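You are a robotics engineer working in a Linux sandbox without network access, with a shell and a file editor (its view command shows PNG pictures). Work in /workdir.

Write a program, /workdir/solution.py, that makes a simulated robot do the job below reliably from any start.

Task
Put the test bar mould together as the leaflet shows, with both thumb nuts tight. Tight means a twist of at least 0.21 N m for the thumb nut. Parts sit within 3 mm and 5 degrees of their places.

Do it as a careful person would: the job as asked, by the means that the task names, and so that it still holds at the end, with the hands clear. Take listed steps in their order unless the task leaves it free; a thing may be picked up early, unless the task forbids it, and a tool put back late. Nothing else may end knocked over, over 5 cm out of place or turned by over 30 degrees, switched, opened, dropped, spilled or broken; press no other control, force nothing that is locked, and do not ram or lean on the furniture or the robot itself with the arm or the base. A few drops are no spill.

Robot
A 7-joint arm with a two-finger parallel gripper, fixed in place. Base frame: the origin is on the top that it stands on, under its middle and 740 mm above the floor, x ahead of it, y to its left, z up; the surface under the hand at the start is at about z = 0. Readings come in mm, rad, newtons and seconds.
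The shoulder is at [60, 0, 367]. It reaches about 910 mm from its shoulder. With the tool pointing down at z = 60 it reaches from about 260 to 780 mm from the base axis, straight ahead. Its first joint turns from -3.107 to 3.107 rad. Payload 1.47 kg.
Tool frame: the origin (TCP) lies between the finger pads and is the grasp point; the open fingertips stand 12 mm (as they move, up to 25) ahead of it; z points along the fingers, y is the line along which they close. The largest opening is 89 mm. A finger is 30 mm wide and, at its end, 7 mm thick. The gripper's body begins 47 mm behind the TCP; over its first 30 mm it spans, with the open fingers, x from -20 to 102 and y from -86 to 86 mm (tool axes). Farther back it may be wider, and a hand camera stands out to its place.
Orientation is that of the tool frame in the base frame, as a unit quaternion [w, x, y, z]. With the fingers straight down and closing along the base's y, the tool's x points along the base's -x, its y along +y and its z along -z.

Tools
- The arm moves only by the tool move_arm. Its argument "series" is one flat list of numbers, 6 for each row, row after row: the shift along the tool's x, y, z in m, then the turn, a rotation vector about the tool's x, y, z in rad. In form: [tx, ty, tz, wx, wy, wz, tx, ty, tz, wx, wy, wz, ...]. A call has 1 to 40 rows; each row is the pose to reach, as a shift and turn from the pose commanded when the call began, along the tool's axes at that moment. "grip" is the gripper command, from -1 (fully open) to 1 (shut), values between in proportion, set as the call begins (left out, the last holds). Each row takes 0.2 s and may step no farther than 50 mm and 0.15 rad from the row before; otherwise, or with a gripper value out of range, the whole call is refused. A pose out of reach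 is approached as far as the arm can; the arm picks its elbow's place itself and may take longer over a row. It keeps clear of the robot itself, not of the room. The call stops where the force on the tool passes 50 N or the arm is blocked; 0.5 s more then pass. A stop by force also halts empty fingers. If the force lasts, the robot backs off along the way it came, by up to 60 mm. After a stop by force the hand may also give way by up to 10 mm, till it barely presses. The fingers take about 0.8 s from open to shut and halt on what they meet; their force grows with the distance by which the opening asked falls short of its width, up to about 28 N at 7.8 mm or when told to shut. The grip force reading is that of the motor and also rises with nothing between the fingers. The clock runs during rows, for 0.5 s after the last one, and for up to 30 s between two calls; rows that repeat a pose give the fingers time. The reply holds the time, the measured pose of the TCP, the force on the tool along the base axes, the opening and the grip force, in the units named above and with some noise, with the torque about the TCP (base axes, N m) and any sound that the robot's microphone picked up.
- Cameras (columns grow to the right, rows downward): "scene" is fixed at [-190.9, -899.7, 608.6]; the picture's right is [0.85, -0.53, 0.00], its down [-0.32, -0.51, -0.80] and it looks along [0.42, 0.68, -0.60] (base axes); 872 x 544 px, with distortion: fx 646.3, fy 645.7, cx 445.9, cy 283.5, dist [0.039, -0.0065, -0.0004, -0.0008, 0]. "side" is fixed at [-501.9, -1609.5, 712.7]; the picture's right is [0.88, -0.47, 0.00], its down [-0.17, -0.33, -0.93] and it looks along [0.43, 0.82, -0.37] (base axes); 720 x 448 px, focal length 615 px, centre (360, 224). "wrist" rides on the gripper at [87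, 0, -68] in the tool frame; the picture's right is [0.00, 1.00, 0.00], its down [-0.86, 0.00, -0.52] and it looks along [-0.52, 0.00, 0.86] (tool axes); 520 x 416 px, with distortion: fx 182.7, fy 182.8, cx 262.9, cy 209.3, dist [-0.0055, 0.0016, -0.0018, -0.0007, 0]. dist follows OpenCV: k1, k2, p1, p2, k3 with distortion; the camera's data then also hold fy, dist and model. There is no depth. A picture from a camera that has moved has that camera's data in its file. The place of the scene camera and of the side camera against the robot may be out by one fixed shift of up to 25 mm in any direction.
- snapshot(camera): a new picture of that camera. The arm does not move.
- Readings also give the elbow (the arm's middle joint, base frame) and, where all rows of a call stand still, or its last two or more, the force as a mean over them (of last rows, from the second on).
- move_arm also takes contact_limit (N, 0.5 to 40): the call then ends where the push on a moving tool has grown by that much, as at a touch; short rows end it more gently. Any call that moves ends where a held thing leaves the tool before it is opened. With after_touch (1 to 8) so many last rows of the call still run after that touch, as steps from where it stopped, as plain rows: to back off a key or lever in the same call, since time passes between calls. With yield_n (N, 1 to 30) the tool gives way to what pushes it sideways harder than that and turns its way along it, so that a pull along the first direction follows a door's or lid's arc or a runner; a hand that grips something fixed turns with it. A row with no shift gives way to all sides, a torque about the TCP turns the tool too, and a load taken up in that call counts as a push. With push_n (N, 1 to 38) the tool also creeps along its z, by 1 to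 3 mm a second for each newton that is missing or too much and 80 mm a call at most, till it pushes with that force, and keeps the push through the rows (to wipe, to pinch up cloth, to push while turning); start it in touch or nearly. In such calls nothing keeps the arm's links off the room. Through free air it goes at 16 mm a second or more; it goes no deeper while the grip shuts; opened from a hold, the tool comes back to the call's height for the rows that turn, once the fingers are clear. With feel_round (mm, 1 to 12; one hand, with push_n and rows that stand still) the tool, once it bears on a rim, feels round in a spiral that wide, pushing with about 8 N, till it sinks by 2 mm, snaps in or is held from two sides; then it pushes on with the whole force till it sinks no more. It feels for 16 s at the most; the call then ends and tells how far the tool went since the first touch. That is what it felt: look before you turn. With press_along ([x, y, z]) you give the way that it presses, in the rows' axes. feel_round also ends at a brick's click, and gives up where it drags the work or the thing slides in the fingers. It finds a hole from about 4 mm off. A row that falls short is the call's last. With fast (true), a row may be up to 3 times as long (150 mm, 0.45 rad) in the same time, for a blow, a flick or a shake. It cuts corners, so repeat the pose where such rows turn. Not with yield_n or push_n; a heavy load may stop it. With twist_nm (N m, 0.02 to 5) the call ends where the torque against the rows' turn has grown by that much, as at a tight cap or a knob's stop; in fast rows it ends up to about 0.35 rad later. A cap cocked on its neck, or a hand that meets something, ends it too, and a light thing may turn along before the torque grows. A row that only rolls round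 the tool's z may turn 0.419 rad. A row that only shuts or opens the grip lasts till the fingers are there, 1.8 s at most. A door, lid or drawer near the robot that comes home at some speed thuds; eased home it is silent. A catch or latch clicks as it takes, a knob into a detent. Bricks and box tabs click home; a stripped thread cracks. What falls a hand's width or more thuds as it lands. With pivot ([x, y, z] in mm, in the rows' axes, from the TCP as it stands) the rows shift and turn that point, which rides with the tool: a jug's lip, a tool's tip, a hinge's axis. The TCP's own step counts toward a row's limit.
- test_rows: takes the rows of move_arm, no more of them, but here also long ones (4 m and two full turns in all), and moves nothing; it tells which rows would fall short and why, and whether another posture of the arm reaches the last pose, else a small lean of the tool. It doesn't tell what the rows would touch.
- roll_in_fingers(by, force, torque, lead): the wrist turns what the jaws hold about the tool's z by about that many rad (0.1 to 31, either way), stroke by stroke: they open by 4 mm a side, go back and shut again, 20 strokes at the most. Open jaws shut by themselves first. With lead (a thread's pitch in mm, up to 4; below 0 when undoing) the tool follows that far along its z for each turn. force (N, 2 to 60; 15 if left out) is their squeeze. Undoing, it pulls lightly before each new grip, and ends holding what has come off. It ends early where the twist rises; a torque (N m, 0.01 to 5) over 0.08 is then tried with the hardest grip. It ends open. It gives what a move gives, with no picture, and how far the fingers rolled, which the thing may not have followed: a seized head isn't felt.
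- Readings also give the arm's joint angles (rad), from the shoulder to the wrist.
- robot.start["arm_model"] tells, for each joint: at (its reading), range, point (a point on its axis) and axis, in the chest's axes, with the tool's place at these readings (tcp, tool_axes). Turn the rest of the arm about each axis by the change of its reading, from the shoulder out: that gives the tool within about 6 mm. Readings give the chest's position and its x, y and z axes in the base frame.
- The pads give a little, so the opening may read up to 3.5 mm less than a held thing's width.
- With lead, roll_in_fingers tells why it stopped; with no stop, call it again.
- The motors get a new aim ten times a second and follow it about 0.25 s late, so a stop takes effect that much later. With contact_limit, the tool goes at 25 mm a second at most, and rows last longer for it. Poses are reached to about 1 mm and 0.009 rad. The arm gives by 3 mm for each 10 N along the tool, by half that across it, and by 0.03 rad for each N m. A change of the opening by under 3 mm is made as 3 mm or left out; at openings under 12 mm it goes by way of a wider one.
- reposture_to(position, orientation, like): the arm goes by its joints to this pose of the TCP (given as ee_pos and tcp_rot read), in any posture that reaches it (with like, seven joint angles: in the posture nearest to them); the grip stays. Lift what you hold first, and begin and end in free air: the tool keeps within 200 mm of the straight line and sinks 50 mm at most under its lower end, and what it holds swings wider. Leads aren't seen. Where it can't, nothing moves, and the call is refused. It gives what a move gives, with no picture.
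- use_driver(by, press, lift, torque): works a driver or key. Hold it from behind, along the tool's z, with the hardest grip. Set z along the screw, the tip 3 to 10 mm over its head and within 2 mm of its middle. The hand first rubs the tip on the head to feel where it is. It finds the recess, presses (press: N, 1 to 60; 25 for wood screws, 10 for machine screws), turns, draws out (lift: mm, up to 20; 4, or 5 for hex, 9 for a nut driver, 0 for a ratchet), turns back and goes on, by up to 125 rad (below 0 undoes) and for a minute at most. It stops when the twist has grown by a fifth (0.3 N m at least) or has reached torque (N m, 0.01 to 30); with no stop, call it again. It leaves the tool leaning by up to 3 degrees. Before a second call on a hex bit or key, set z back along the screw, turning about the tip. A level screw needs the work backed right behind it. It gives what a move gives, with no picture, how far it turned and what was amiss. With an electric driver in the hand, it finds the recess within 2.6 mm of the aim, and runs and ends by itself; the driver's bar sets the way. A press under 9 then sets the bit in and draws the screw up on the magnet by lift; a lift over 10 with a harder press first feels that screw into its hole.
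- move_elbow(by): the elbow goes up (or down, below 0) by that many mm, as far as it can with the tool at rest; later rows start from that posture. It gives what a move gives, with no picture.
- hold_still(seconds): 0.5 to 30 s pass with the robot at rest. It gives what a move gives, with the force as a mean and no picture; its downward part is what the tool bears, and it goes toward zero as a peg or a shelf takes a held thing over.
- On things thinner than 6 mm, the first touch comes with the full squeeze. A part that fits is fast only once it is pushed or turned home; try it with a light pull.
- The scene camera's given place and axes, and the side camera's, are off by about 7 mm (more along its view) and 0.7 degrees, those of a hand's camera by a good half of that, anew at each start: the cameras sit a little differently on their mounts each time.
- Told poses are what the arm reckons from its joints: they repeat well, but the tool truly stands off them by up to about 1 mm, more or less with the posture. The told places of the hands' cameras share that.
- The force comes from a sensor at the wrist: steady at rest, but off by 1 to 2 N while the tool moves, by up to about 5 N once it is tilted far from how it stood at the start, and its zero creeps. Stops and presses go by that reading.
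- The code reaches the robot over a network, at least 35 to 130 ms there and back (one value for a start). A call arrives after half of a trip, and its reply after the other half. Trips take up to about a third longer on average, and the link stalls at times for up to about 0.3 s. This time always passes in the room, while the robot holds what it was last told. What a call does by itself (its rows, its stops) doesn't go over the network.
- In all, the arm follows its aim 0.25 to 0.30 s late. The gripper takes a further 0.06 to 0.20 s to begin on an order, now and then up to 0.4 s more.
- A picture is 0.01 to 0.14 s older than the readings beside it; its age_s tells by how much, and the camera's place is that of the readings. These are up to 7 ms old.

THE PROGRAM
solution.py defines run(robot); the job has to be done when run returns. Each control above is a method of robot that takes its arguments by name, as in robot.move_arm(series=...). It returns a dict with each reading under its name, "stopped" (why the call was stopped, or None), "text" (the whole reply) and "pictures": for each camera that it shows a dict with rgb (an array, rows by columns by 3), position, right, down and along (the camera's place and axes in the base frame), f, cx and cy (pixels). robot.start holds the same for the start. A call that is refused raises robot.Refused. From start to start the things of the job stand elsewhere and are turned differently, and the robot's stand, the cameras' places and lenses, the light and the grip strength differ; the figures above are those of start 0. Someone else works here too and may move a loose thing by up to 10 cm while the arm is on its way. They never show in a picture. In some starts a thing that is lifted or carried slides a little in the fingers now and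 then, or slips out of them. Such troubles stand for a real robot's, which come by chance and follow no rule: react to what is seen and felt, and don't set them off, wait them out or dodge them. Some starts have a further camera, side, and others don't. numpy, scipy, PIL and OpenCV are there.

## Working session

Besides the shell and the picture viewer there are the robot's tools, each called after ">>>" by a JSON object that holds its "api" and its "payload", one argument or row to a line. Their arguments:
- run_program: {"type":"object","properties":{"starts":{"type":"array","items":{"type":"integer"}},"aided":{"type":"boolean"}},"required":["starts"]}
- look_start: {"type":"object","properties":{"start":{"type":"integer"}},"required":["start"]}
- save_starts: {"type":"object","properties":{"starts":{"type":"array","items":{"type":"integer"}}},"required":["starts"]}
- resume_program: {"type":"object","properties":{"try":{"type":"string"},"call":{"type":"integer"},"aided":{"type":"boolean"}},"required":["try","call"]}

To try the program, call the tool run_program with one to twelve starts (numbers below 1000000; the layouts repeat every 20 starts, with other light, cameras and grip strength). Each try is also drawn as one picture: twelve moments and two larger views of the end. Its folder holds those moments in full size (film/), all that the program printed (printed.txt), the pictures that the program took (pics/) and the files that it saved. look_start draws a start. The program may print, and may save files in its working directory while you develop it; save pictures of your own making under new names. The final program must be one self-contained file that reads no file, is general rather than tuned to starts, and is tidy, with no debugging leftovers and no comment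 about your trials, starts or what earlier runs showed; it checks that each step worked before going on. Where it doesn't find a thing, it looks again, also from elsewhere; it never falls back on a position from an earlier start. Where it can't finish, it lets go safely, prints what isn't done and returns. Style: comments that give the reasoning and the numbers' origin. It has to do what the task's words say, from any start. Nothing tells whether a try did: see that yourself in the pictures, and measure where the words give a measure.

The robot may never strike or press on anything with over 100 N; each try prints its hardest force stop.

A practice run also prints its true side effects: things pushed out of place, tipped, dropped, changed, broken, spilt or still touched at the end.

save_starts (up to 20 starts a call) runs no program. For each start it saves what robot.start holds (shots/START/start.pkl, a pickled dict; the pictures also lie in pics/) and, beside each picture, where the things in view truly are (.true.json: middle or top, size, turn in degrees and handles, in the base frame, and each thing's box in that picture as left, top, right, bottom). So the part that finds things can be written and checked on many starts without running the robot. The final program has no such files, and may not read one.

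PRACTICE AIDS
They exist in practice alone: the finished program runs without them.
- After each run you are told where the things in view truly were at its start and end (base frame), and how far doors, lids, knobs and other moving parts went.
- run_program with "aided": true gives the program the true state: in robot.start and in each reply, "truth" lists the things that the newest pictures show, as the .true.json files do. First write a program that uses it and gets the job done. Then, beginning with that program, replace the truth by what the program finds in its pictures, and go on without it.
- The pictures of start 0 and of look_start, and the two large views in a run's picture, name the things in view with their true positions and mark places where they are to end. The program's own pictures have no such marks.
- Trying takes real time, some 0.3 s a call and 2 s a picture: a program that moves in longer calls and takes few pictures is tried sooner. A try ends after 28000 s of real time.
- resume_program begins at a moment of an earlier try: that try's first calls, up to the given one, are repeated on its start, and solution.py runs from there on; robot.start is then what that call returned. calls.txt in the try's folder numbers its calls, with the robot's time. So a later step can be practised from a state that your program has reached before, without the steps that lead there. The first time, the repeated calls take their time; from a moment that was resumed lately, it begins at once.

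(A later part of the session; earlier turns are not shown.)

```bash
cd /workdir; cat src/g_job.py
```

```text
# ------------------------------------------------------------------- the job

# How far a held part may seem off in its own axes: the camera's place is good to
# about 1 mm, and the part can slide and swing between the pads.
IN_HAND = (1, 1.5, 1, 0.002, 0.015, 0.003)
# Larger slides (down) and swings (about the line between the pads) to search from.
SLIDES = list(itertools.product((0, 3, 6, 9), (0, -0.1, 0.1, -0.2, 0.2)))
# The height at which each kind first meets the mould on its way down.
ENTRY = {BAR: STUD_TOP, STRAP: STUD_TOP, NUT: STUD_TOP - 1.5, DIVIDER: PLATE_TOP + BAR_HEIGHT,
         BLOCK: PLATE_TOP + BAR_HEIGHT}
# Chamfers catch an error of about a millimetre. If a part does not go in, it is
# tried again and turned a little; on a second visit, moved that much to each side.
NUDGES = ([pose(), pose(), pose(yaw=0.015), pose(yaw=-0.015)],
          [pose(), pose(1.3), pose(-1.3), pose(0, 1.3), pose(0, -1.3)])
# Forces in N: the least that the sensor tells in a move, a sure touch, and a push
# that beats the friction on a pin.
LIGHT_TOUCH, TOUCH, PUSH = 3.5, 5.0, 13.0
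# Twists in N m. The task asks for 0.21; a third more covers the sensor's error.
TIGHT, TWIST_STOP = 0.28, 0.32
RUN_DOWN = 2 * PI * THREAD_LENGTH / THREAD_PITCH


class Job:
    def __init__(self, robot):
        self.arm = Arm(robot)
        self.robot = robot  #dev
        self.scene = Scene(robot, self.arm)
        self.planner = Planner(self.arm, self.scene)
        # The held part and its plan, and the tool's pose in its frame: as it was
        # grasped, and as last seen.
        self.held = self.plan = self.grasp = self.hold = None
        self.attempts, self.rolled = 0, 0.0
        # What is worth another try; a picture that shows nothing of use can also upset the numerics.
        self.troubles = (Setback, robot.Refused, ValueError, IndexError, cv2.error)

    def note_hold(self, part, hold=None):
        self.held, self.hold = part, hold
        self.arm.load, self.arm.width = (inverse(hold) @ part.shape.solids, part.shape.width) if part else (boxes(), 0)

    def over(self, tool, height=None):
        """A tool pose, raised till all that the hand carries is at a height."""
        short = (height or self.scene.headroom()) - lowest(tool @ self.arm.carried())
        return shifted(tool, z=max(0, short))

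    def travel(self, *line):
        """Go to the carrying height over the first of some tool poses, ready to go through them."""
        try:
            self.arm.travel(self.scene.obstacles(), self.over(backed_off(line[0])), *line)
        except Setback:
            if not self.arm.has_lost_load():
                self.planner.shunned.append(line[0])
            raise

    def rise(self, **options):
        """Up to the carrying height, by way of a side step if the slab is above."""
        low = backed_off(self.arm.aim)
        top = self.over(low)
        for reach, way in itertools.product((0, 25, 50, 90), np.arange(8) * PI / 4):
            x, y = reach * math.cos(way), reach * math.sin(way)
            corners = [low, shifted(low, x, y), shifted(top, x, y)]
            if all(clearance(tool @ self.arm.load, SLAB) > 4 for tool in steps_through(corners, 15, 1)):
                if not self.arm.move(*(corners if reach else [low, top]), step=15, **options):
                    raise Setback("the hand is caught on something")
                return

    def lower(self, target, force):
        """Down to a little under a tool pose, till the push has grown by a force;
        gives how far short of the pose that was."""
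        self.arm.move(shifted(target, z=-1.5), step=2, contact_limit=force)
        return self.arm.tool[2, 3] - target[2, 3]

    # ---- taking and putting down

    def approach(self, part, hold, shut=False):
        """Go over a loose part, look at it, and come down to a tool pose in its frame.
        Shut fingers would hide a small part, so they shut only after the look."""
        planned = part.at @ hold
        self.travel(planned)
        view = self.scene.look()
        self.scene.confirm(view, part)
        if distance(planned, part.at @ hold) > 5:
            raise Setback("the %s lies differently than planned for" % part.shape.name)
        if shut:
            self.arm.grip(0)
        target = view.to_arm @ part.at @ hold
        entry = backed_off(target)
        self.arm.move(self.over(entry), self.over(entry, max(50, highest(part.solids) + 10)), step=15)
        # A fingertip may come to rest on what the part lies on.
        if not self.arm.move(entry, target, step=5, contact_limit=6) and self.arm.tool[2, 3] > target[2, 3] + 2.5:
            print(self.arm.stopped)  #dev
            self.planner.shunned.append(planned)
            self.scene.lose(part)
            raise Setback("the fingers did not get to the %s" % part.shape.name)

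    def take(self, plan):
        """Pick a part up. It is looked at from above and again between the open
        fingers, since someone may move it while the hand is on its way."""
        arm, scene, (part, start, hold, _) = self.arm, self.scene, plan
        shape, part.at = part.shape, start
        self.approach(part, hold)
        view, start = scene.look(), part.at
        scene.confirm(view, part, AS_SEEN)
        held_at = inverse(part.at) @ view.tool
        part.at = shifted(start, *(part.at - start)[:2, 3])
        if np.abs(held_at[:2, 3] - hold[:2, 3]).max() > 3.5:
            raise Setback("the %s has shifted" % shape.name)
        arm.grip(0)
        print('grip %.1f' % arm.opening, arm.force, six(inverse(hold) @ held_at))  #dev
        if abs(arm.opening - shape.width) > PAD_GIVE:
            arm.grip(shape.opening)
            scene.lose(part)
            raise Setback("the fingers missed the %s" % shape.name)
        # Closing centres the part and squares it to the pads.
        self.plan, self.attempts = plan, 0
        self.grasp = shifted(hold, *(held_at - hold)[:3, 3] * [1, 0, 1])
        self.note_hold(part, self.grasp)
        scene.loose.remove(part)
        self.rise()

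    def look_in_hand(self):
        """A picture that tells the held part's place between the fingers."""
        part, view = self.held, self.scene.look(past_load=False)
        starts = [shifted(view.tool @ tilted(swing) @ inverse(self.grasp), z=-slide)
                  for slide, swing in SLIDES]
        refit(part, [view], IN_HAND, boxes(), starts, 0.88)
        print('hand', six(self.grasp @ inverse(view.tool) @ part.at), '%.2f %d' % match(part, [view], boxes()), end=' ')  #dev
        self.note_hold(part, inverse(part.at) @ view.tool)
        if distance(self.grasp, self.hold) > 2.5:
            self.grasp = self.hold
        view.mask(part.solids)
        return view

    def release(self, at):
        """Let go of the held part, which is now at a pose, and give it."""
        part = self.held
        self.arm.grip(part.shape.opening)
        self.note_hold(None)
        part.at = at
        self.scene.loose.append(part)
        if isinstance(part.shape, Tipped) and at[2, 2] < 0.5:
            # It has been turned over, and a new look has to tell how it stands now.
            part.shape, part.at = part.shape.onto, at @ part.shape.turn
            self.scene.lose(part)
        self.rise()
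        return part

    def set_down(self, places):
        """Put the held part at the easiest of some places in the plate's frame."""
        scene, part = self.scene, self.held
        # The hold is known to some mm only, so the fingertips may seem to reach under the part.
        raised = shifted(scene.plate.at, z=4)
        for _, place in self.planner.best_places(part.shape, places, raised, self.hold, scene.around()):
            at = scene.plate.at @ place
            self.travel(at @ self.hold)
            self.arm.move(shifted(at @ self.hold, z=25), step=15)
            # It may have slid down in the fingers by some mm.
            if self.lower(shifted(at @ self.hold, z=-2), LIGHT_TOUCH) < 14:
                # A tall part topples if it is pressed down, or if the fingers snap off it.
                self.arm.move(shifted(self.arm.aim, z=1.5))
                self.arm.grip(self.arm.opening + 1.2)
                self.release(at)
                return
            self.rise()
        raise Setback("no place was found to put the %s down" % part.shape.name)

    def stand_in_slot(self, goal):
        """Stand a divider on end in a slot. On its 6 mm foot alone, it is apt to fall as the fingers open."""
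        arm, scene = self.arm, self.scene
        self.travel(scene.plate.at @ goal @ self.hold)
        view = scene.look()
        at = view.to_arm @ scene.mould_in([view]) @ goal
        # The camera can't tell how it has slid or swung in this hold, so it is tried to either side.
        for aside in (0, 1.5, -1.5, 3, -3, 4.5, -4.5):
            target = at @ pose(z=aside) @ self.hold
            arm.move(shifted(target, z=BAR_HEIGHT + 8), step=10)
            short = self.lower(target, LIGHT_TOUCH)
            print('slot', aside, '%.1f' % short, arm.force)  #dev
            if short < BAR_HEIGHT / 2:
                self.release(scene.plate.at @ goal)
                return
            arm.move(shifted(arm.aim, z=8))
        raise Setback("the divider did not go into a slot")

    def put_aside(self):
        part = self.held
        turnings = (False, True) if isinstance(part.shape, Tipped) else (False,)
        self.set_down([place for turning in turnings for place in self.planner.spare_places(part, turning)])

    def drag(self, part):
        """Draw a flat part to a better place, with a fingertip on its top."""
        arm = self.arm
        hold, shift = self.planner.drag(part)
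        print('drag', show(part.at), six(hold), shift.round())  #dev
        self.approach(part, shifted(hold, z=4), shut=True)
        self.lower(shifted(arm.aim, z=-7), TOUCH)
        # The arm gives about 2 mm under the 9 N or so that hold the part.
        pressing = shifted(arm.aim, z=-2.5)
        arm.move(pressing, shifted(pressing, *shift), step=8)
        print('drawn', show(arm.tool), arm.force, arm.stopped)  #dev
        self.rise()
        part.at = shifted(part.at, *shift)
        self.scene.lose(part)

    def fetch(self, shape, goals):
        """Take a part so that it can go to one of the goals. One that has fallen over
        is first turned upright, and one that lies badly moved to a better place."""
        scene, planner = self.scene, self.planner
        for _ in range(8):
            scene.search(shape)
            # One that has fallen comes first: it may be in the way of the others.
            fallen = [part for part in scene.lying(shape) if part.shape is not shape or part.at[2, 3] > PLATE_TOP - 3]
            parts = fallen[:1] or scene.lying(shape)
            if not parts:
                raise Setback("no %s was found" % shape.name)
            self.arm.grip(parts[0].shape.opening)
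            plan = parts[0].shape is FLAT_DIVIDER and planner.choose(parts, planner.slots(parts[0]), True)
            if plan:
                self.take(plan)
                self.stand_in_slot(plan.goal)
                continue
            upright = parts[0].shape is shape
            plan = planner.choose(parts, goals if upright else planner.spare_places(parts[0], True), not upright)
            if plan and upright:
                self.take(plan)
                return
            plan = plan or planner.choose(parts, planner.spare_places(parts[0]))
            if plan:
                self.take(plan)
                self.set_down([(0, plan.goal)])
            else:
                self.drag(min(parts, key=lambda part: np.linalg.norm(part.at[:3, 3] - SHOULDER)))
        raise Setback("no way was found to take the %s" % shape.name)

    # ---- putting in

    def measure(self, views):
        """Add a picture to those of this visit to the mould, and give the mould's
        pose as the arm would reach it."""
        views.append(self.look_in_hand())
        return views[-1].to_arm @ self.scene.mould_in([views[0], views[-1]][:len(views)])

    def insert(self, goal):
        """Lower the held part to a pose in the plate's frame, at or over its seat. The
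        first look is from over the plate's middle, where edges show on both sides,
        and a little farther from the robot, where the arm has more room."""
        arm, shape, views = self.arm, self.held.shape, []
        aside = self.scene.plate.at @ shifted(goal, x=-goal[0, 3]) @ self.hold
        outward = aside[:2, 3] - SHOULDER[:2]
        arm.travel(self.scene.obstacles(), self.over(shifted(aside, *(25 * outward / np.linalg.norm(outward)))))
        plate, depth = self.measure(views), ENTRY[shape] - goal[2, 3]
        self.travel(plate @ goal @ self.hold)
        for index, nudge in enumerate(NUDGES[self.attempts > 1]):
            if not arm.move(plate @ pose(z=depth + 5) @ goal @ self.hold, step=5, contact_limit=TOUCH + 2):
                raise Setback("something lies over the %s's place" % shape.name)
            plate = self.measure(views)
            lower = self.hook_in if shape is DIVIDER else self.slip_on
            short = lower(plate @ goal @ nudge, depth)
            print('in short %.1f' % short, arm.force, six(inverse(plate @ goal) @ arm.tool @ inverse(self.hold)), bool(arm.stopped))  #dev
            # After a stop, the hand eases off by up to 2.5 mm. A part that keeps ending
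            # a little higher may hang lower than it seems; the look afterwards will tell.
            # A nut that is past the stud's tip is not lifted again: the thread may hold it.
            if short < (depth - 2.5 if shape is NUT else min(4 + 3 * index, depth / 2.4)):
                return
            arm.move(shifted(arm.aim, z=depth + 5 - short), step=10)
        raise Setback("the %s did not go in" % shape.name)

    def slip_on(self, at, depth):
        """Lower a part with holes onto its pins; gives how far short of `at` it ends."""
        arm, target = self.arm, at @ self.hold
        arm.move(shifted(target, z=depth + 4))
        short = self.lower(target, TOUCH)
        print('down %.1f' % short, end=' ')  #dev
        # Feeling round is for a part on the rim: one on a pin would drag the plate.
        if short > depth - 2.5:
            arm.feel(3, PUSH - 3)
            target[:2, 3], short = arm.tool[:2, 3], arm.tool[2, 3] - target[2, 3]
            print('feel %.1f' % short, arm.stopped and arm.stopped[16:50], end=' ')  #dev
        return self.lower(target, PUSH) if 3.5 < short < depth - 2.5 else short

    def hook_in(self, at, depth):
        """Lower a divider into its slots. It has little play lengthwise and would swing
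        in the fingers if one end caught. So one end goes in first, well clear of its
        slot's back, and slides up to that; then the other end comes down."""
        arm, hand, others = self.arm, hand_boxes(DIVIDER.width), self.scene.solids()

        def dipped(end, along, up, share=1.0):
            # Tilted by 0.11 rad, the ends are 14 mm apart in height; the low one goes 7 mm in.
            corner = pose(end * DIVIDER.length / 2, 0, 7)
            tilt = corner @ tilted(0.11 * end * share) @ inverse(corner)
            return at @ pose(end * along, 0, depth - 7 + up) @ tilt @ self.hold

        ends = sorted((1, -1), key=lambda end: self.planner.effort(dipped(end, 0, 0), hand, others))
        end = next((end for end in ends if arm.can_move(dipped(end, -3, 11), dipped(end, -3, 0),
                                                        dipped(end, 2, 0), at @ self.hold)), None)
        if end is None:
            arm.shunned.append(arm.joints)
            raise Setback("the arm has no room to tilt the divider")
        arm.move(dipped(end, -3, 11), step=10)
        if not arm.move(dipped(end, -3, 0), step=1.5, contact_limit=3.5):
            caught = (arm.tool - dipped(end, -3, 0))[2, 3]
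            if caught > 3:
                print('low end caught', end=' ')  #dev
                return depth - 7 + caught
        # The sensor's noise can end a move early; the back is about 1 mm beyond the middle position.
        for _ in range(2):
            arm.move(dipped(end, 4.5, 0), step=0.5, contact_limit=3)
            # It stays 0.3 mm into the touch, so that the arm's slack can't take it away.
            along = end * at[:3, 0] @ (arm.tool - dipped(end, 0, 0))[:3, 3] + 0.3
            if along > -1:
                break
        print('end', end, 'along %.1f' % along, bool(arm.stopped), end=' ')  #dev
        arm.move(*[dipped(end, along, 0, share) for share in np.linspace(5 / 6, 0, 6)], contact_limit=4)
        print('level', bool(arm.stopped), end=' ')  #dev
        # With both ends in, it goes back to the middle of its play.
        return self.lower(at @ pose(end * (along - 1.3)) @ self.hold, TOUCH + 2)

    def fill(self, shape, seat):
        """Bring a part to its seat. A nut is let go where its thread begins, and a
        divider may be let go part way in if the slab leaves the hand no room."""
        scene = self.scene
        lifts = {NUT: [THREAD_LENGTH], DIVIDER: [0, 4, 8, 12, 15]}.get(shape, [0])
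        goals = shape.alike([(z / 3, pose(z=z) @ seat) for z in lifts])
        rest = goals[0][1]
        if self.held and self.attempts != 1:
            # It was on its way to a spare place, or has twice failed to go in with this hold.
            part, refused = self.held, self.attempts
            self.planner.shunned.append(scene.plate.at @ self.plan.goal @ self.plan.hold)
            self.attempts = 0
            self.put_aside()
            if refused:
                # It may be the wrong way up or round, so it is looked at afresh.
                scene.lose(part)
        if not self.held:
            scene.search(shape)
            for part in scene.lying(shape):
                # A nut that has slipped onto its stud stays: lifting it would pull at the thread.
                if part.shape is NUT and distance(part.at, scene.plate.at @ rest) < 4:
                    scene.loose.remove(part)
                    scene.place(shape, seat)
                    return
            self.fetch(shape, goals)
        self.attempts += 1
        self.insert(self.plan.goal)
        part = self.release(scene.plate.at @ rest)
        if not scene.seated(part, rest, [scene.look()]):
            scene.lose(part)
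            raise Setback("the %s does not sit in its place" % shape.name)
        scene.loose.remove(part)
        scene.place(shape, seat)

    def roll_nut(self, start, end, quick):
        """One stroke between two tool poses; gives the twist on the nut at its end."""
        arm = self.arm
        # Rows may roll fast only if they do nothing else, and a stop leaves the tool a little off the axis.
        on_axis = start @ pose(yaw=heading(inverse(start) @ arm.aim))
        if not np.allclose(on_axis, arm.aim):
            arm.move(on_axis)
        arm.move(start, turn=0.41)
        zero = arm.torque[2]
        arm.grip(0)
        print('grip %.1f' % arm.opening, arm.force, '%.2f' % (arm.torque[2] - zero), end=' ')  #dev
        if abs(arm.opening - NUT.width) > PAD_GIVE:
            raise Setback("the fingers missed the nut")
        arm.move(end, turn=0.41 if quick else 0.08, twist_nm=TWIST_STOP / 2 if quick else TWIST_STOP)
        self.rolled += max(0.5, angle_between(start, arm.tool))
        print('roll %.1f' % self.rolled, show(arm.tool), arm.force, '%.2f' % (arm.torque[2] - zero), arm.stopped, end=' ')  #dev
        if arm.stopped:
            # A stop lets the arm's spring relax; this winds it up again.
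            arm.move(arm.aim @ pose(yaw=0.03))
        print('%.2f' % (arm.torque[2] - zero))  #dev
        return arm.torque[2] - zero

    def tighten(self, seat):
        """Screw a nut down, stroke by stroke, till the wrist measures the twist.
        The strokes are plain rows, which keep the tool on the stud's axis."""
        arm, scene = self.arm, self.scene
        arm.grip(NUT.opening)
        line = self.planner.stroke(seat)
        self.travel(*line)
        view = scene.look()
        stud = view.to_arm @ scene.mould_in([view]) @ seat
        start, end = (shifted(tool, *(stud - scene.plate.at @ seat)[:3, 3]) for tool in line)
        arm.move(self.over(start))
        if not arm.move(start, step=4, contact_limit=TOUCH):
            raise Setback("the fingers did not get round the nut")
        twisted = 0.0
        while twisted < TIGHT:
            if self.rolled > 2.2 * RUN_DOWN:
                raise Setback("the nut turns on and on")
            try:
                # A stop takes 0.3 s, so the pace is slow wherever the nut may be nearly down.
                twisted = self.roll_nut(start, end, self.rolled < RUN_DOWN - 6 and twisted < 0.1)
            finally:
                arm.grip(NUT.opening)
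        self.rise()
        if not scene.seated(Part(NUT, scene.plate.at @ seat), seat, [scene.look()]):
            raise Setback("the nut is not down on its strap")

    # ---- the whole

    def get_clear(self):
        """Get the hand back into free air, and take note of a part that has fallen."""
        arm, part = self.arm, self.held
        if arm.has_lost_load():
            part.at = arm.tool @ inverse(self.hold)
            print('! dropped', part.shape.name, part.at[:3, 3].round())  #dev
            self.scene.lost.append(part)
            self.note_hold(None)
            # The empty fingers may have shut on a stud.
            arm.grip(part.shape.opening)
        if lowest(arm.aim @ arm.carried()) < self.scene.headroom() - 5:
            try:
                self.rise(contact_limit=2 * PUSH)
            except Setback:
                if not (self.held and arm.stopped) or arm.has_lost_load():
                    raise
                # A part that has jammed is let go, lest the plate be dragged along.
                self.release(arm.tool @ inverse(self.hold))

    def recover(self):
        self.get_clear()
        if self.scene.mould_in_doubt:
            self.scene.find_mould_again()

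    def persist(self, step, *arguments):
        """Do a step, and again after each setback."""
        self.arm.shunned, self.planner.shunned, self.rolled = [], [], 0.0
        for attempt in range(12):
            try:
                if attempt:
                    self.recover()
                return step(*arguments)
            except self.troubles as trouble:
                print("Trying again:", trouble)
                if not isinstance(trouble, self.troubles[:2]): import traceback; print('! unsound', traceback.format_exc()[-600:])  #dev
                dump(self, 'setback')  #dev
        raise Setback("it went wrong twelve times")

    def complete(self, shape, places):
        """Do one step of the leaflet, till a look from all sides finds it done."""
        for _ in range(4):
            for seat in self.scene.vacant(shape, places):
                dump(self, shape.name)  #dev
                self.persist(self.fill, shape, seat)
                if shape is NUT:
                    dump(self, 'tighten')  #dev
                    self.persist(self.tighten, seat)
            # A nut has been looked at once tight, and must not be pulled at.
            if shape is not NUT:
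                dump(self, 'inspect')  #dev
                self.persist(self.scene.inspect, shape)
            if not self.scene.vacant(shape, places):
                return
        raise Setback("one would not stay in its place")

    def put_down_here(self):
        """The last resort: straight down to a touch, and open."""
        self.lower(at_height(self.arm.aim, self.arm.carried(), 0), TOUCH)
        self.release(self.arm.tool @ inverse(self.hold))

    def let_go(self):
        """Leave things safe: a held part on the table, the hand open and clear."""
        for step in (self.put_aside, self.put_aside, self.put_down_here, None):
            with contextlib.suppress(*self.troubles):
                self.get_clear()
                if self.held and step:
                    step()
        with contextlib.suppress(*self.troubles):
            high = shifted(self.arm.aim, z=60)
            if self.arm.can_move(high):
                self.arm.move(high)


def run(robot):
    job, steps = Job(robot), seats()
    try:
        job.persist(job.scene.survey)
        while steps:
            if any(kind is steps[min(1, len(steps) - 1)][0] for kind, _ in job.scene.placed) and len(steps) > 1 or not job.scene.vacant(*steps[0]) and TAG not in ('inspect', 'tighten'): steps.pop(0); continue  #dev
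            if TAG == 'tighten': job.persist(job.tighten, job.scene.placed[-1][1])  #dev
            job.complete(*steps[0])
            steps.pop(0)
        print("Done: the mould is together and both thumb nuts are tight.")
    except job.troubles as trouble:
        if not isinstance(trouble, job.troubles[:2]): import traceback; print('! unsound', traceback.format_exc()[-600:])  #dev
        print("Not done: the %s (%s)." % (", ".join(shape.name + "s" for shape, _ in steps), trouble))
    job.let_go()
```

```bash
cd /workdir; cat src/d_see.py
```

```text
# -------------------------------------------------------------------- seeing

# Contrast is taken relative to the lightness, so that an edge counts the same in
# light and shade; this offset keeps the grain of dark areas down.
DARK = 20.0
CUBE_CORNERS = list(itertools.product((-1, 1), repeat=3))
CUBE_EDGES = np.vstack([np.roll(np.linspace((-1, y, z), (1, y, z), 120), k, 1)
                        for y, z in oblong(1, 1) for k in range(3)])


class View:
    """A picture with its camera. `solids` are the boxes that block its sight."""

    def __init__(self, picture):
        self.rgb = np.asarray(picture["rgb"])
        left, _, right = np.linalg.svd(np.array([picture[k] for k in ("right", "down", "along")], float).T)
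        self.told = np.eye(4)
        self.told[:3, :3], self.told[:3, 3] = left @ right, picture["position"]
        self.eye, self.tool, self.to_arm = self.told, None, None
        self.focal = np.array([picture["f"], picture.get("fy", picture["f"])], float)
        self.centre = np.array([picture["cx"], picture["cy"]], float)
        self.lens = np.array(picture.get("dist", [0] * 5), float)
        # Channels: lightness, redness, blueness. Colour has half the grain of
        # lightness, and under glare it alone tells steel from the table.
        red, green, blue = cv2.split(cv2.GaussianBlur(self.rgb.astype(np.float32), (0, 0), 0.6))
        self.image = np.dstack([(red + green + blue) / 3, 2.2 * (red - green), 2.2 * (blue - green)])
        dx, dy = (cv2.Sobel(self.image, -1, *order, scale=1 / 8) / (self.image[..., :1] + DARK)
                  for order in ((1, 0), (0, 1)))
        self.tensor = np.dstack([(dx * dx).sum(2), (dx * dy).sum(2), (dy * dy).sum(2)])
        # The pixels that show the scene, and those of them that no known edge runs through.
        self.clear, self.fresh = np.ones((2, *self.rgb.shape[:2]), np.uint8)

    def mask_hand(self, tool, opening):
        self.tool = tool
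        self.clear[:] = 1
        self.mask(tool @ joined(BODY, finger_boxes(opening)))

    def mask(self, solids):
        """Leave out the pixels that boxes near the camera cover."""
        height, width = self.clear.shape
        grid = np.stack(np.meshgrid(np.arange(1, width, 3), np.arange(1, height, 3)), -1)
        sights = np.c_[((grid - self.centre) / self.focal).reshape(-1, 2), np.ones(grid[..., 0].size)]
        covered = hidden(self.eye[:3, 3], carry(self.eye, sights * 250), solids)
        clear = cv2.resize((~covered).reshape(grid.shape[:2]).astype(np.uint8), (width, height),
                           interpolation=cv2.INTER_NEAREST)
        self.clear &= cv2.erode(clear, np.ones((3, 3), np.uint8))

    def silhouette(self, solids, margin):
        """The pixels that some boxes cover, and those within a margin of them."""
        covered = np.zeros_like(self.clear)
        for corners in (self.pixels(carry(box, CUBE_CORNERS)) for box in solids):
            if corners.min() > -1e4:
                cv2.fillConvexPoly(covered, cv2.convexHull(corners.round().astype(np.int32)), 1)
        return cv2.dilate(covered, np.ones((2 * margin + 1,) * 2))

    def only(self, colour, known, solids):
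        """This view for finding something new of a colour, among some solids: without the edges
        that have nothing like it beside them, or that lie within 2 px of those of known boxes."""
        view, points = copy.copy(self), np.array([carry(box, CUBE_EDGES) for box in known]).reshape(-1, 3)
        pixels = self.pixels(points).round().astype(int)
        shown = ((pixels >= 0) & (pixels < self.clear.shape[::-1])).all(1)
        shown[shown] = ~hidden(self.eye[:3, 3], points[shown], solids)
        view.fresh = self.fresh.copy()
        view.fresh[pixels[shown, 1], pixels[shown, 0]] = 0
        view.fresh = cv2.erode(view.fresh, cv2.getStructuringElement(cv2.MORPH_CROSS, (3, 3)), iterations=2)
        logs = np.log(cv2.GaussianBlur(self.rgb.astype(np.float32), (0, 0), 1) + 4)
        tints, (low, high) = logs[..., ::2] - logs[..., 1:2], np.transpose(colour[:2])
        tints -= np.median(tints[self.clear > 0], 0)
        # Single pixels stray 0.1 farther than the medians that the ranges are for.
        like = ((tints > low - 0.1) & (tints < high + 0.1)).all(2).astype(np.uint8)
        if colour in VIVID:
            (hue, spread, least), (red, blue) = VIVID[colour], tints.transpose(2, 0, 1)
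            like = ((np.abs(np.arctan2(blue, red) - hue) < spread) & (np.hypot(red, blue) > least)).astype(np.uint8)
            view.patches = like & self.clear & ~self.silhouette(known, 3)
        view.tensor = self.tensor * cv2.dilate(like, np.ones((7, 7)))[..., None]
        return view

    def pixels(self, points):
        """Where points show; far outside the picture if they are behind the lens."""
        local = carry(inverse(self.eye), points)
        flat = np.clip(local[..., :2] / np.maximum(local[..., 2:], 1e-3), -2.5, 2.5)
        x, y = flat[..., 0], flat[..., 1]
        k1, k2, p1, p2, k3 = self.lens
        r = np.minimum(x * x + y * y, 4)
        gain = 1 + r * (k1 + r * (k2 + r * k3))
        bent = np.stack([x * gain + 2 * p1 * x * y + p2 * (r + 2 * x * x),
                         y * gain + 2 * p2 * x * y + p1 * (r + 2 * y * y)], -1)
        return np.where(local[..., 2:] > 5, bent * self.focal + self.centre, -1e4)

    def sample(self, image, pixels):
        pixels = pixels.astype(np.float32)
        return cv2.remap(image, pixels[..., 0], pixels[..., 1], cv2.INTER_LINEAR)

    def edge_maps(self, grid, others):
        """For a level grid of points: which of them the view sees, and how clearly
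        (0 to 1) an edge runs through each in each of the 12 directions."""
        pixels = self.pixels(grid)
        seen = self.sample(self.clear & self.fresh, pixels) > 0
        xx, xy, yy = self.sample(self.tensor, pixels).transpose(2, 0, 1)
        per_y, per_x = np.gradient(pixels.astype(np.float32), axis=(0, 1))
        # Towards the horizon, many points crowd into one pixel and tell nothing.
        seen &= np.abs(per_x[..., 0] * per_y[..., 1] - per_x[..., 1] * per_y[..., 0]) > 0.1
        seen[seen] = ~hidden(self.eye[:3, 3], grid[seen], others)
        maps = []
        for direction in np.arange(12) * PI / 12:
            u, v = (math.cos(direction) * per_x + math.sin(direction) * per_y).transpose(2, 0, 1)
            along = np.abs(u * u * xx + 2 * u * v * xy + v * v * yy) / (u * u + v * v + 1e-9)
            strength = np.maximum(0, np.sqrt(np.abs(xx + yy - along)) - 1.5 * np.sqrt(along) - 0.008)
            maps.append(cv2.dilate(strength / (strength + 0.03), np.ones((2, 2))))
        return seen, np.array(maps, np.float32) * seen

    def edges(self, part, reach, others):
        """Look for the part's visible edges within `reach` pixels. Gives their
        places on the part, the pixels and normals found, and a weight for each
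        (0 where no edge shows)."""
        rows = part.shape.edges
        points = carry(part.at, rows[:, :3])
        at = self.pixels(points)
        along = self.pixels(carry(part.at, rows[:, :3] + 0.5 * rows[:, 3:6])) - at
        size = np.linalg.norm(along, axis=1, keepdims=True) + 1e-9
        normal = np.c_[-along[:, 1], along[:, 0]] / size
        steps = np.arange(-reach - 0.75, reach + 0.8, 0.25)
        window = at[:, None] + normal[:, None] * steps[:, None]
        # A side face seen as a sliver blurs its two edges into one: skip those.
        sliver = ((self.pixels(carry(part.at, rows[:, :3] - rows[:, 6:] * [0, 0, 1])) - at) * normal).sum(1)
        seen = (self.sample(self.clear, window).all(1) & (size[:, 0] > 0.05) & ~((sliver > 0.4) & (sliver < 2.5))
                & ~hidden(self.eye[:3, 3], points, joined(part.solids, others)))
        if not seen.any():
            return rows[:0, :3], at[:0], normal[:0], np.zeros(0)
        at, normal, window, sliver = at[seen], normal[seen], window[seen], sliver[seen]
        slope, contrast = self.slopes(window, (along / size)[seen])
        # Where a side face shows, its lower edge follows the upper one: the pair
        # tells the two apart.
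        lower = self.slopes(window + (normal * sliver[:, None])[:, None], (along / size)[seen])[1]
        merit = contrast / (contrast + 0.06) + 0.7 * (sliver[:, None] > 0.4) * lower / (lower + 0.06)
        steps = steps[2:-2]
        peak = (slope[:, 1:-1] >= slope[:, :-2]) & (slope[:, 1:-1] > slope[:, 2:])
        merit = (merit * np.minimum(1, contrast / 0.05) * np.exp(-(steps / reach) ** 2 / 2))[:, 1:-1] * peak
        index, best = np.arange(len(at)), merit.argmax(1)
        before, top, after = (slope[index, best + k] for k in range(3))
        offset = steps[best + 1] + 0.25 * np.clip((before - after) / (2 * (before - 2 * top + after) - 1e-9), -1, 1)
        # Grain gives contrasts up to about 0.03; real edges mostly exceed 0.08.
        weight = np.clip((contrast[index, best + 1] - 0.03) / 0.05, 0, 1) * peak[index, best]
        return rows[seen, :3], at + normal * offset[:, None], normal, weight

    def slopes(self, window, along):
        """The change of colour over one pixel along rows of quarter-pixel steps,
        plain and relative to the lightness."""
        profile = sum(self.sample(self.image, window + k * along[:, None]) for k in (-1, 0, 1)) / 3
        slope = np.linalg.norm(profile[:, 4:] - profile[:, :-4], axis=2)
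        return slope, slope / (profile[:, 2:-2, 0] + DARK)


def match(part, views, others):
    """The share of the part's visible edge samples that show within a pixel of
    where they should, and how many are visible."""
    hits = count = 0
    for view in views:
        places, found, normal, weight = view.edges(part, 1.5, others)
        if len(places):
            due = view.pixels(carry(part.at, places))
            hit, fresh = np.abs(((due - found) * normal).sum(1)) < 1, view.sample(view.fresh, due[None])[0] > 0
            hits, count = hits + (weight * hit)[fresh].sum(), count + fresh.sum()
    return hits / max(count, 1), count


def spill(part, views):
    """Of the pixels on and round a part that have its vivid colour, the share that it
    leaves unexplained. Up to 20 of them may be grain."""
    if part.shape.colour not in VIVID:
        return 0
    on, around = (sum(int((view.patches & view.silhouette(part.solids, margin)).sum()) for view in views)
                  for margin in (2, 15))
    return 1 - on / (around + 20)


def splashes(views, centre, radius, others):
    """The places within a square, on the table or the mould, at which some views
    agree that a small thing has their vivid colour; the two clearest."""
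    ticks, found = np.arange(-radius, radius, 4.0), []
    for z in (10, 30, 55):
        grid, seen, coloured = np.stack(np.meshgrid(centre[0] + ticks, centre[1] + ticks, z), -1)[:, :, 0], 0.5, 0
        for view in views:
            pixels = view.pixels(grid)
            sees = view.sample(view.clear, pixels) > 0
            sees[sees] = ~hidden(view.eye[:3, 3], grid[sees], others)
            seen, coloured = seen + sees, coloured + sees * view.sample(view.patches, pixels)
        score = cv2.blur(coloured / seen, (4, 4)) - cv2.blur(coloured / seen, (25, 25))
        found.append(np.c_[grid[score > 0.35], score[score > 0.35]])
    found = np.vstack(found)
    return thinned(found[:, :3], -found[:, 3], 80, 2)[0]


def tint(part, views, others):
    """How much redder, bluer and lighter than the table round it a part's top is."""
    top = carry(part.solids[0], ring(0, 0, 1, 0.6, 8)[:, :3])
    # A part over the table's level may lie on the mould, which hides the table near it.
    table = ring(*part.at[:2, 3], 0, part.shape.length / 2 + (45 if part.at[2, 3] < 14 else 110), 24)[:, :3]
    medians = []
    for points in (top, table):
        colours = []
        for view in views:
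            pixels = view.pixels(points)[None]
            seen = (view.sample(view.clear, pixels)[0] > 0) & ~hidden(view.eye[:3, 3], points, others)
            colours.append(view.sample(view.rgb, pixels)[0, seen])
        logs = np.log(np.vstack(colours) + 4.0)
        tints = np.c_[logs[:, ::2] - logs[:, 1:2], logs[:, 1]]
        medians.append(np.median(tints, 0) if len(tints) else np.full(3, np.nan))
    return medians[0] - medians[1]


def right_colour(part, views, others):
    return all(low < value < high for value, (low, high) in zip(tint(part, views, others), part.shape.colour))


def fit(parts, views, spread, others, reaches=(4, 2.5, 1.5, 1.5), mount=None):
    """Move the parts till their edges lie on those in the views (robust
    Gauss-Newton). `spread` is how far each may be off in its own six axes.
    With `mount`, the camera's seat on the hand is solved for as well and
    returned, and each view may be off as much as the arm's readings are."""
    spreads = [spread] * len(parts)
    if mount is not None:
        spreads += [(0.8, 0.8, 0.8, 0.006, 0.006, 0.006)] + [(0.4, 0.4, 0.4, 0.001, 0.001, 0.001)] * len(views)
    stiffness = np.maximum(np.concatenate(spreads), 1e-5) ** -2.0
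    state = np.zeros((len(spreads), 6))
    origins = [part.at for part in parts]

    def apply():
        for part, origin, six in zip(parts, origins, state):
            part.at = origin @ twist(six)
        for view, six in zip(views, state[len(parts) + 1:]):
            view.eye = view.told @ mount @ twist(state[len(parts)] + six)

    apply()
    for reach in reaches:
        found = [(i, j, view.edges(part, reach, joined(others, solids_of(p for p in parts if p is not part))))
                 for i, part in enumerate(parts) for j, view in enumerate(views)]
        for _ in range(3):
            normal_matrix, gradient = np.diag(stiffness), stiffness * state.ravel()
            for i, j, (places, pixels, normal, weight) in found:
                view, to_eye = views[j], inverse(views[j].eye) @ parts[i].at
                local = carry(to_eye, places)
                miss = ((view.pixels(carry(parts[i].at, places)) - pixels) * normal).sum(1)
                pull = np.c_[normal, -(normal * local[:, :2]).sum(1) / local[:, 2]] * view.focal[0] / local[:, 2:]
                slopes = np.zeros((len(miss), len(state), 6))
                slopes[:, i] = np.c_[pull @ to_eye[:3, :3], np.cross(places, pull @ to_eye[:3, :3])]
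                if mount is not None:
                    slopes[:, len(parts)] = slopes[:, len(parts) + 1 + j] = -np.c_[pull, np.cross(local, pull)]
                slopes = slopes.reshape(len(miss), state.size)
                # Samples on one edge err together, so each counts as good to 0.6 px only.
                weight = weight / (1 + (miss / (0.3 * reach)) ** 2) / 0.6 ** 2
                normal_matrix = normal_matrix + slopes.T @ (slopes * weight[:, None])
                gradient = gradient + slopes.T @ (weight * miss)
            state -= np.linalg.solve(normal_matrix, gradient).reshape(-1, 6)
            apply()
    return None if mount is None else mount @ twist(state[len(parts)])


def refit(part, views, spread, others, starts, good):
    """Fit a part from the first of some poses and, unless a `good` share of its
    edges then match, from the others too. Gives the share at the best pose."""
    tried = []
    for part.at in starts:
        fit([part], views, spread, others)
        share, count = match(part, views, others)
        # The first pose is the likeliest; another has to beat it by more than the
        # half-dozen samples that may match by chance.
        tried.append((share - (0.02 + 6 / (count + 1)) * bool(tried), share, part.at))
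        if tried[0][1] > good:
            break
    _, share, part.at = max(tried, key=lambda entry: entry[0])
    return share


class EdgeField:
    """How clearly some views show an edge, in each direction, at the points of a
    grid: a square round a place and a margin round that, at some heights."""

    def __init__(self, views, centre, radius, margin, heights, others, cell):
        self.centre, self.heights, self.cell = centre, heights, cell
        self.size, self.margin = 2 * round(radius / cell) + 1, math.ceil(margin / cell) + 1
        ticks = (np.arange(self.size + 2 * self.margin) - self.size // 2 - self.margin) * cell
        self.maps = np.zeros((13, len(heights), len(ticks), len(ticks)), np.float32)
        for level, z in enumerate(heights):
            grid = np.stack(np.meshgrid(centre[0] + ticks, centre[1] + ticks, z), -1)[:, :, 0]
            seen = strength = 0
            for view in views:
                sees, shows = view.edge_maps(grid, others)
                seen, strength = seen + sees, strength + shows
            # What no view sees counts as a faint edge.
            self.maps[:12, level] = (strength + 0.05) / (seen + 0.2)
        # The 13th map is for steep edges.
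        self.maps[12] = self.maps[:12].max(0)

    def best(self, sketch, attitudes, most):
        """The best (score, pose) pairs for a sketch at some attitudes: it is slid over
        the maps, and lifted as far as they reach."""
        size = self.size
        best, best_lift, best_attitude = np.zeros((3, size, size), np.float32)
        for index, attitude in enumerate(attitudes):
            rows = moved(sketch, attitude)
            cells = np.round(rows[:, :2] / self.cell).astype(int) + self.margin
            levels = np.abs(rows[:, 2:3] - self.heights).argmin(1)
            turns = np.round(np.arctan2(rows[:, 4], rows[:, 3]) * 12 / PI).astype(int) % 12
            lifts = len(self.heights) - levels.max()
            scores = np.zeros((lifts, size, size), np.float32)
            for (x, y), level, turn in zip(cells, levels, np.where(np.abs(rows[:, 5]) > 0.45, 12, turns)):
                scores += self.maps[turn, level:level + lifts, y:y + size, x:x + size]
            better = scores.max(0) > best
            chosen = scores[:, better]
            best[better], best_lift[better], best_attitude[better] = chosen.max(0), chosen.argmax(0), index
        peaks = np.argwhere(best == cv2.dilate(best, np.ones((7, 7))))
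        corner = pose(*(self.centre - size // 2 * self.cell))
        return [(best[y, x], corner @ pose(*self.cell * np.array([x, y, best_lift[y, x]]))
                 @ attitudes[int(best_attitude[y, x])]) for y, x in peaks[np.argsort(-best[tuple(peaks.T)])[:most]]]


def headings(shape, span, cell):
    """Turns up to a span, so close together that a shape's ends move by about a cell and a half."""
    return np.linspace(0, span, math.ceil(span * (shape.radius / cell + 2) / 1.6), endpoint=False)


def seek(shape, views, centre, radius, others, cell=2.0, most=8):
    """The likeliest poses of a shape that stands on the table, within a square round `centre`."""
    field = EdgeField(views, centre, radius, shape.radius, np.unique(shape.sketch[:, 2].round(1)), others, cell)
    attitudes = [pose(yaw=yaw) for yaw in headings(shape, shape.period, cell)]
    return [at for _, at in field.best(shape.sketch, attitudes, most)]


def seek_fallen(shape, field, leaning):
    """The likeliest poses of a shape that may lie on something and, if asked, lean
    on it. Small parts look much the same at many headings, so each sector has its say."""
    length, width, height = shape.size
    # The steps move the ends and the sides by 4 mm; nothing here holds an end up by over 55.
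    pitches = np.arange(0, min(0.95, 55 / length), 8 / length)
    rolls = np.arange(0, 0.65, 9 / max(width, height))
    tilts = [(sign * pitch, side * roll) for pitch, roll in itertools.product(pitches, rolls)
             for sign in ((1, -1) if pitch and shape.period > PI else (1,)) for side in ((1, -1) if roll else (1,))]
    found, sketch = [], shape.sketch[::1 + len(shape.sketch) // 40]
    at_rest = [([(pitch, 0)], shape.period) for pitch in (0, *LEANING.get(shape, []))]
    for group, span in at_rest + [(tilts[1:], 2 * PI)] * leaning:
        rested = [at_height(tilted(*tilt), shape.solids, 0) for tilt in group]
        sectors = np.array_split(headings(shape, span, field.cell), math.ceil(span / 0.8))
        guesses = [guess for yaws in sectors
                   for guess in field.best(sketch, [pose(yaw=yaw) @ at for yaw in yaws for at in rested], 3)]
        found += [at for _, at in sorted(guesses, key=lambda guess: -guess[0])[:10]]
    return found


def mount_by_fingers(views):
    """A first guess at how far the camera sits off its told place: the shift
    that lays the outline of the open, black fingers on that in the pictures."""
    half = FULL_OPENING / 2
    rims = [((-12, half, 11), (12, half, 11), (0, 0, 1)), ((-14, half, 8), (-14, half, -20), (-1, 0, 0)),
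            ((15, half + 3, 11.5), (15, half + 7, 11.5), (0, 0, 1)), ((15, half + 8, 9), (15, half + 8, -4), (0, 1, 0))]
    rim = np.vstack([np.c_[np.linspace(a, b, 6), np.tile(out, (6, 1))] for a, b, out in rims])
    rim = np.vstack([rim, rim * [1, -1, 1, 1, -1, 1]])
    view = views[0]
    # The fingers are the only thing that is dark in every picture.
    lightness = np.log(np.max([v.image[..., 0] for v in views], 0) + DARK)
    shift = np.zeros(3)
    for step in (2.2, 0.3):
        shifts = shift + step * np.array(list(itertools.product(range(-9, 10), repeat=3)))
        outside, inside = (view.sample(lightness, view.pixels(
            carry(view.tool, rim[:, :3] + side * (0.6 + step / 2) * rim[:, 3:])
            - (shifts @ view.told[:3, :3].T)[:, None])) for side in (1, -1))
        shift = shifts[(outside - inside).sum(1).argmax()]
    return pose(*shift)
```

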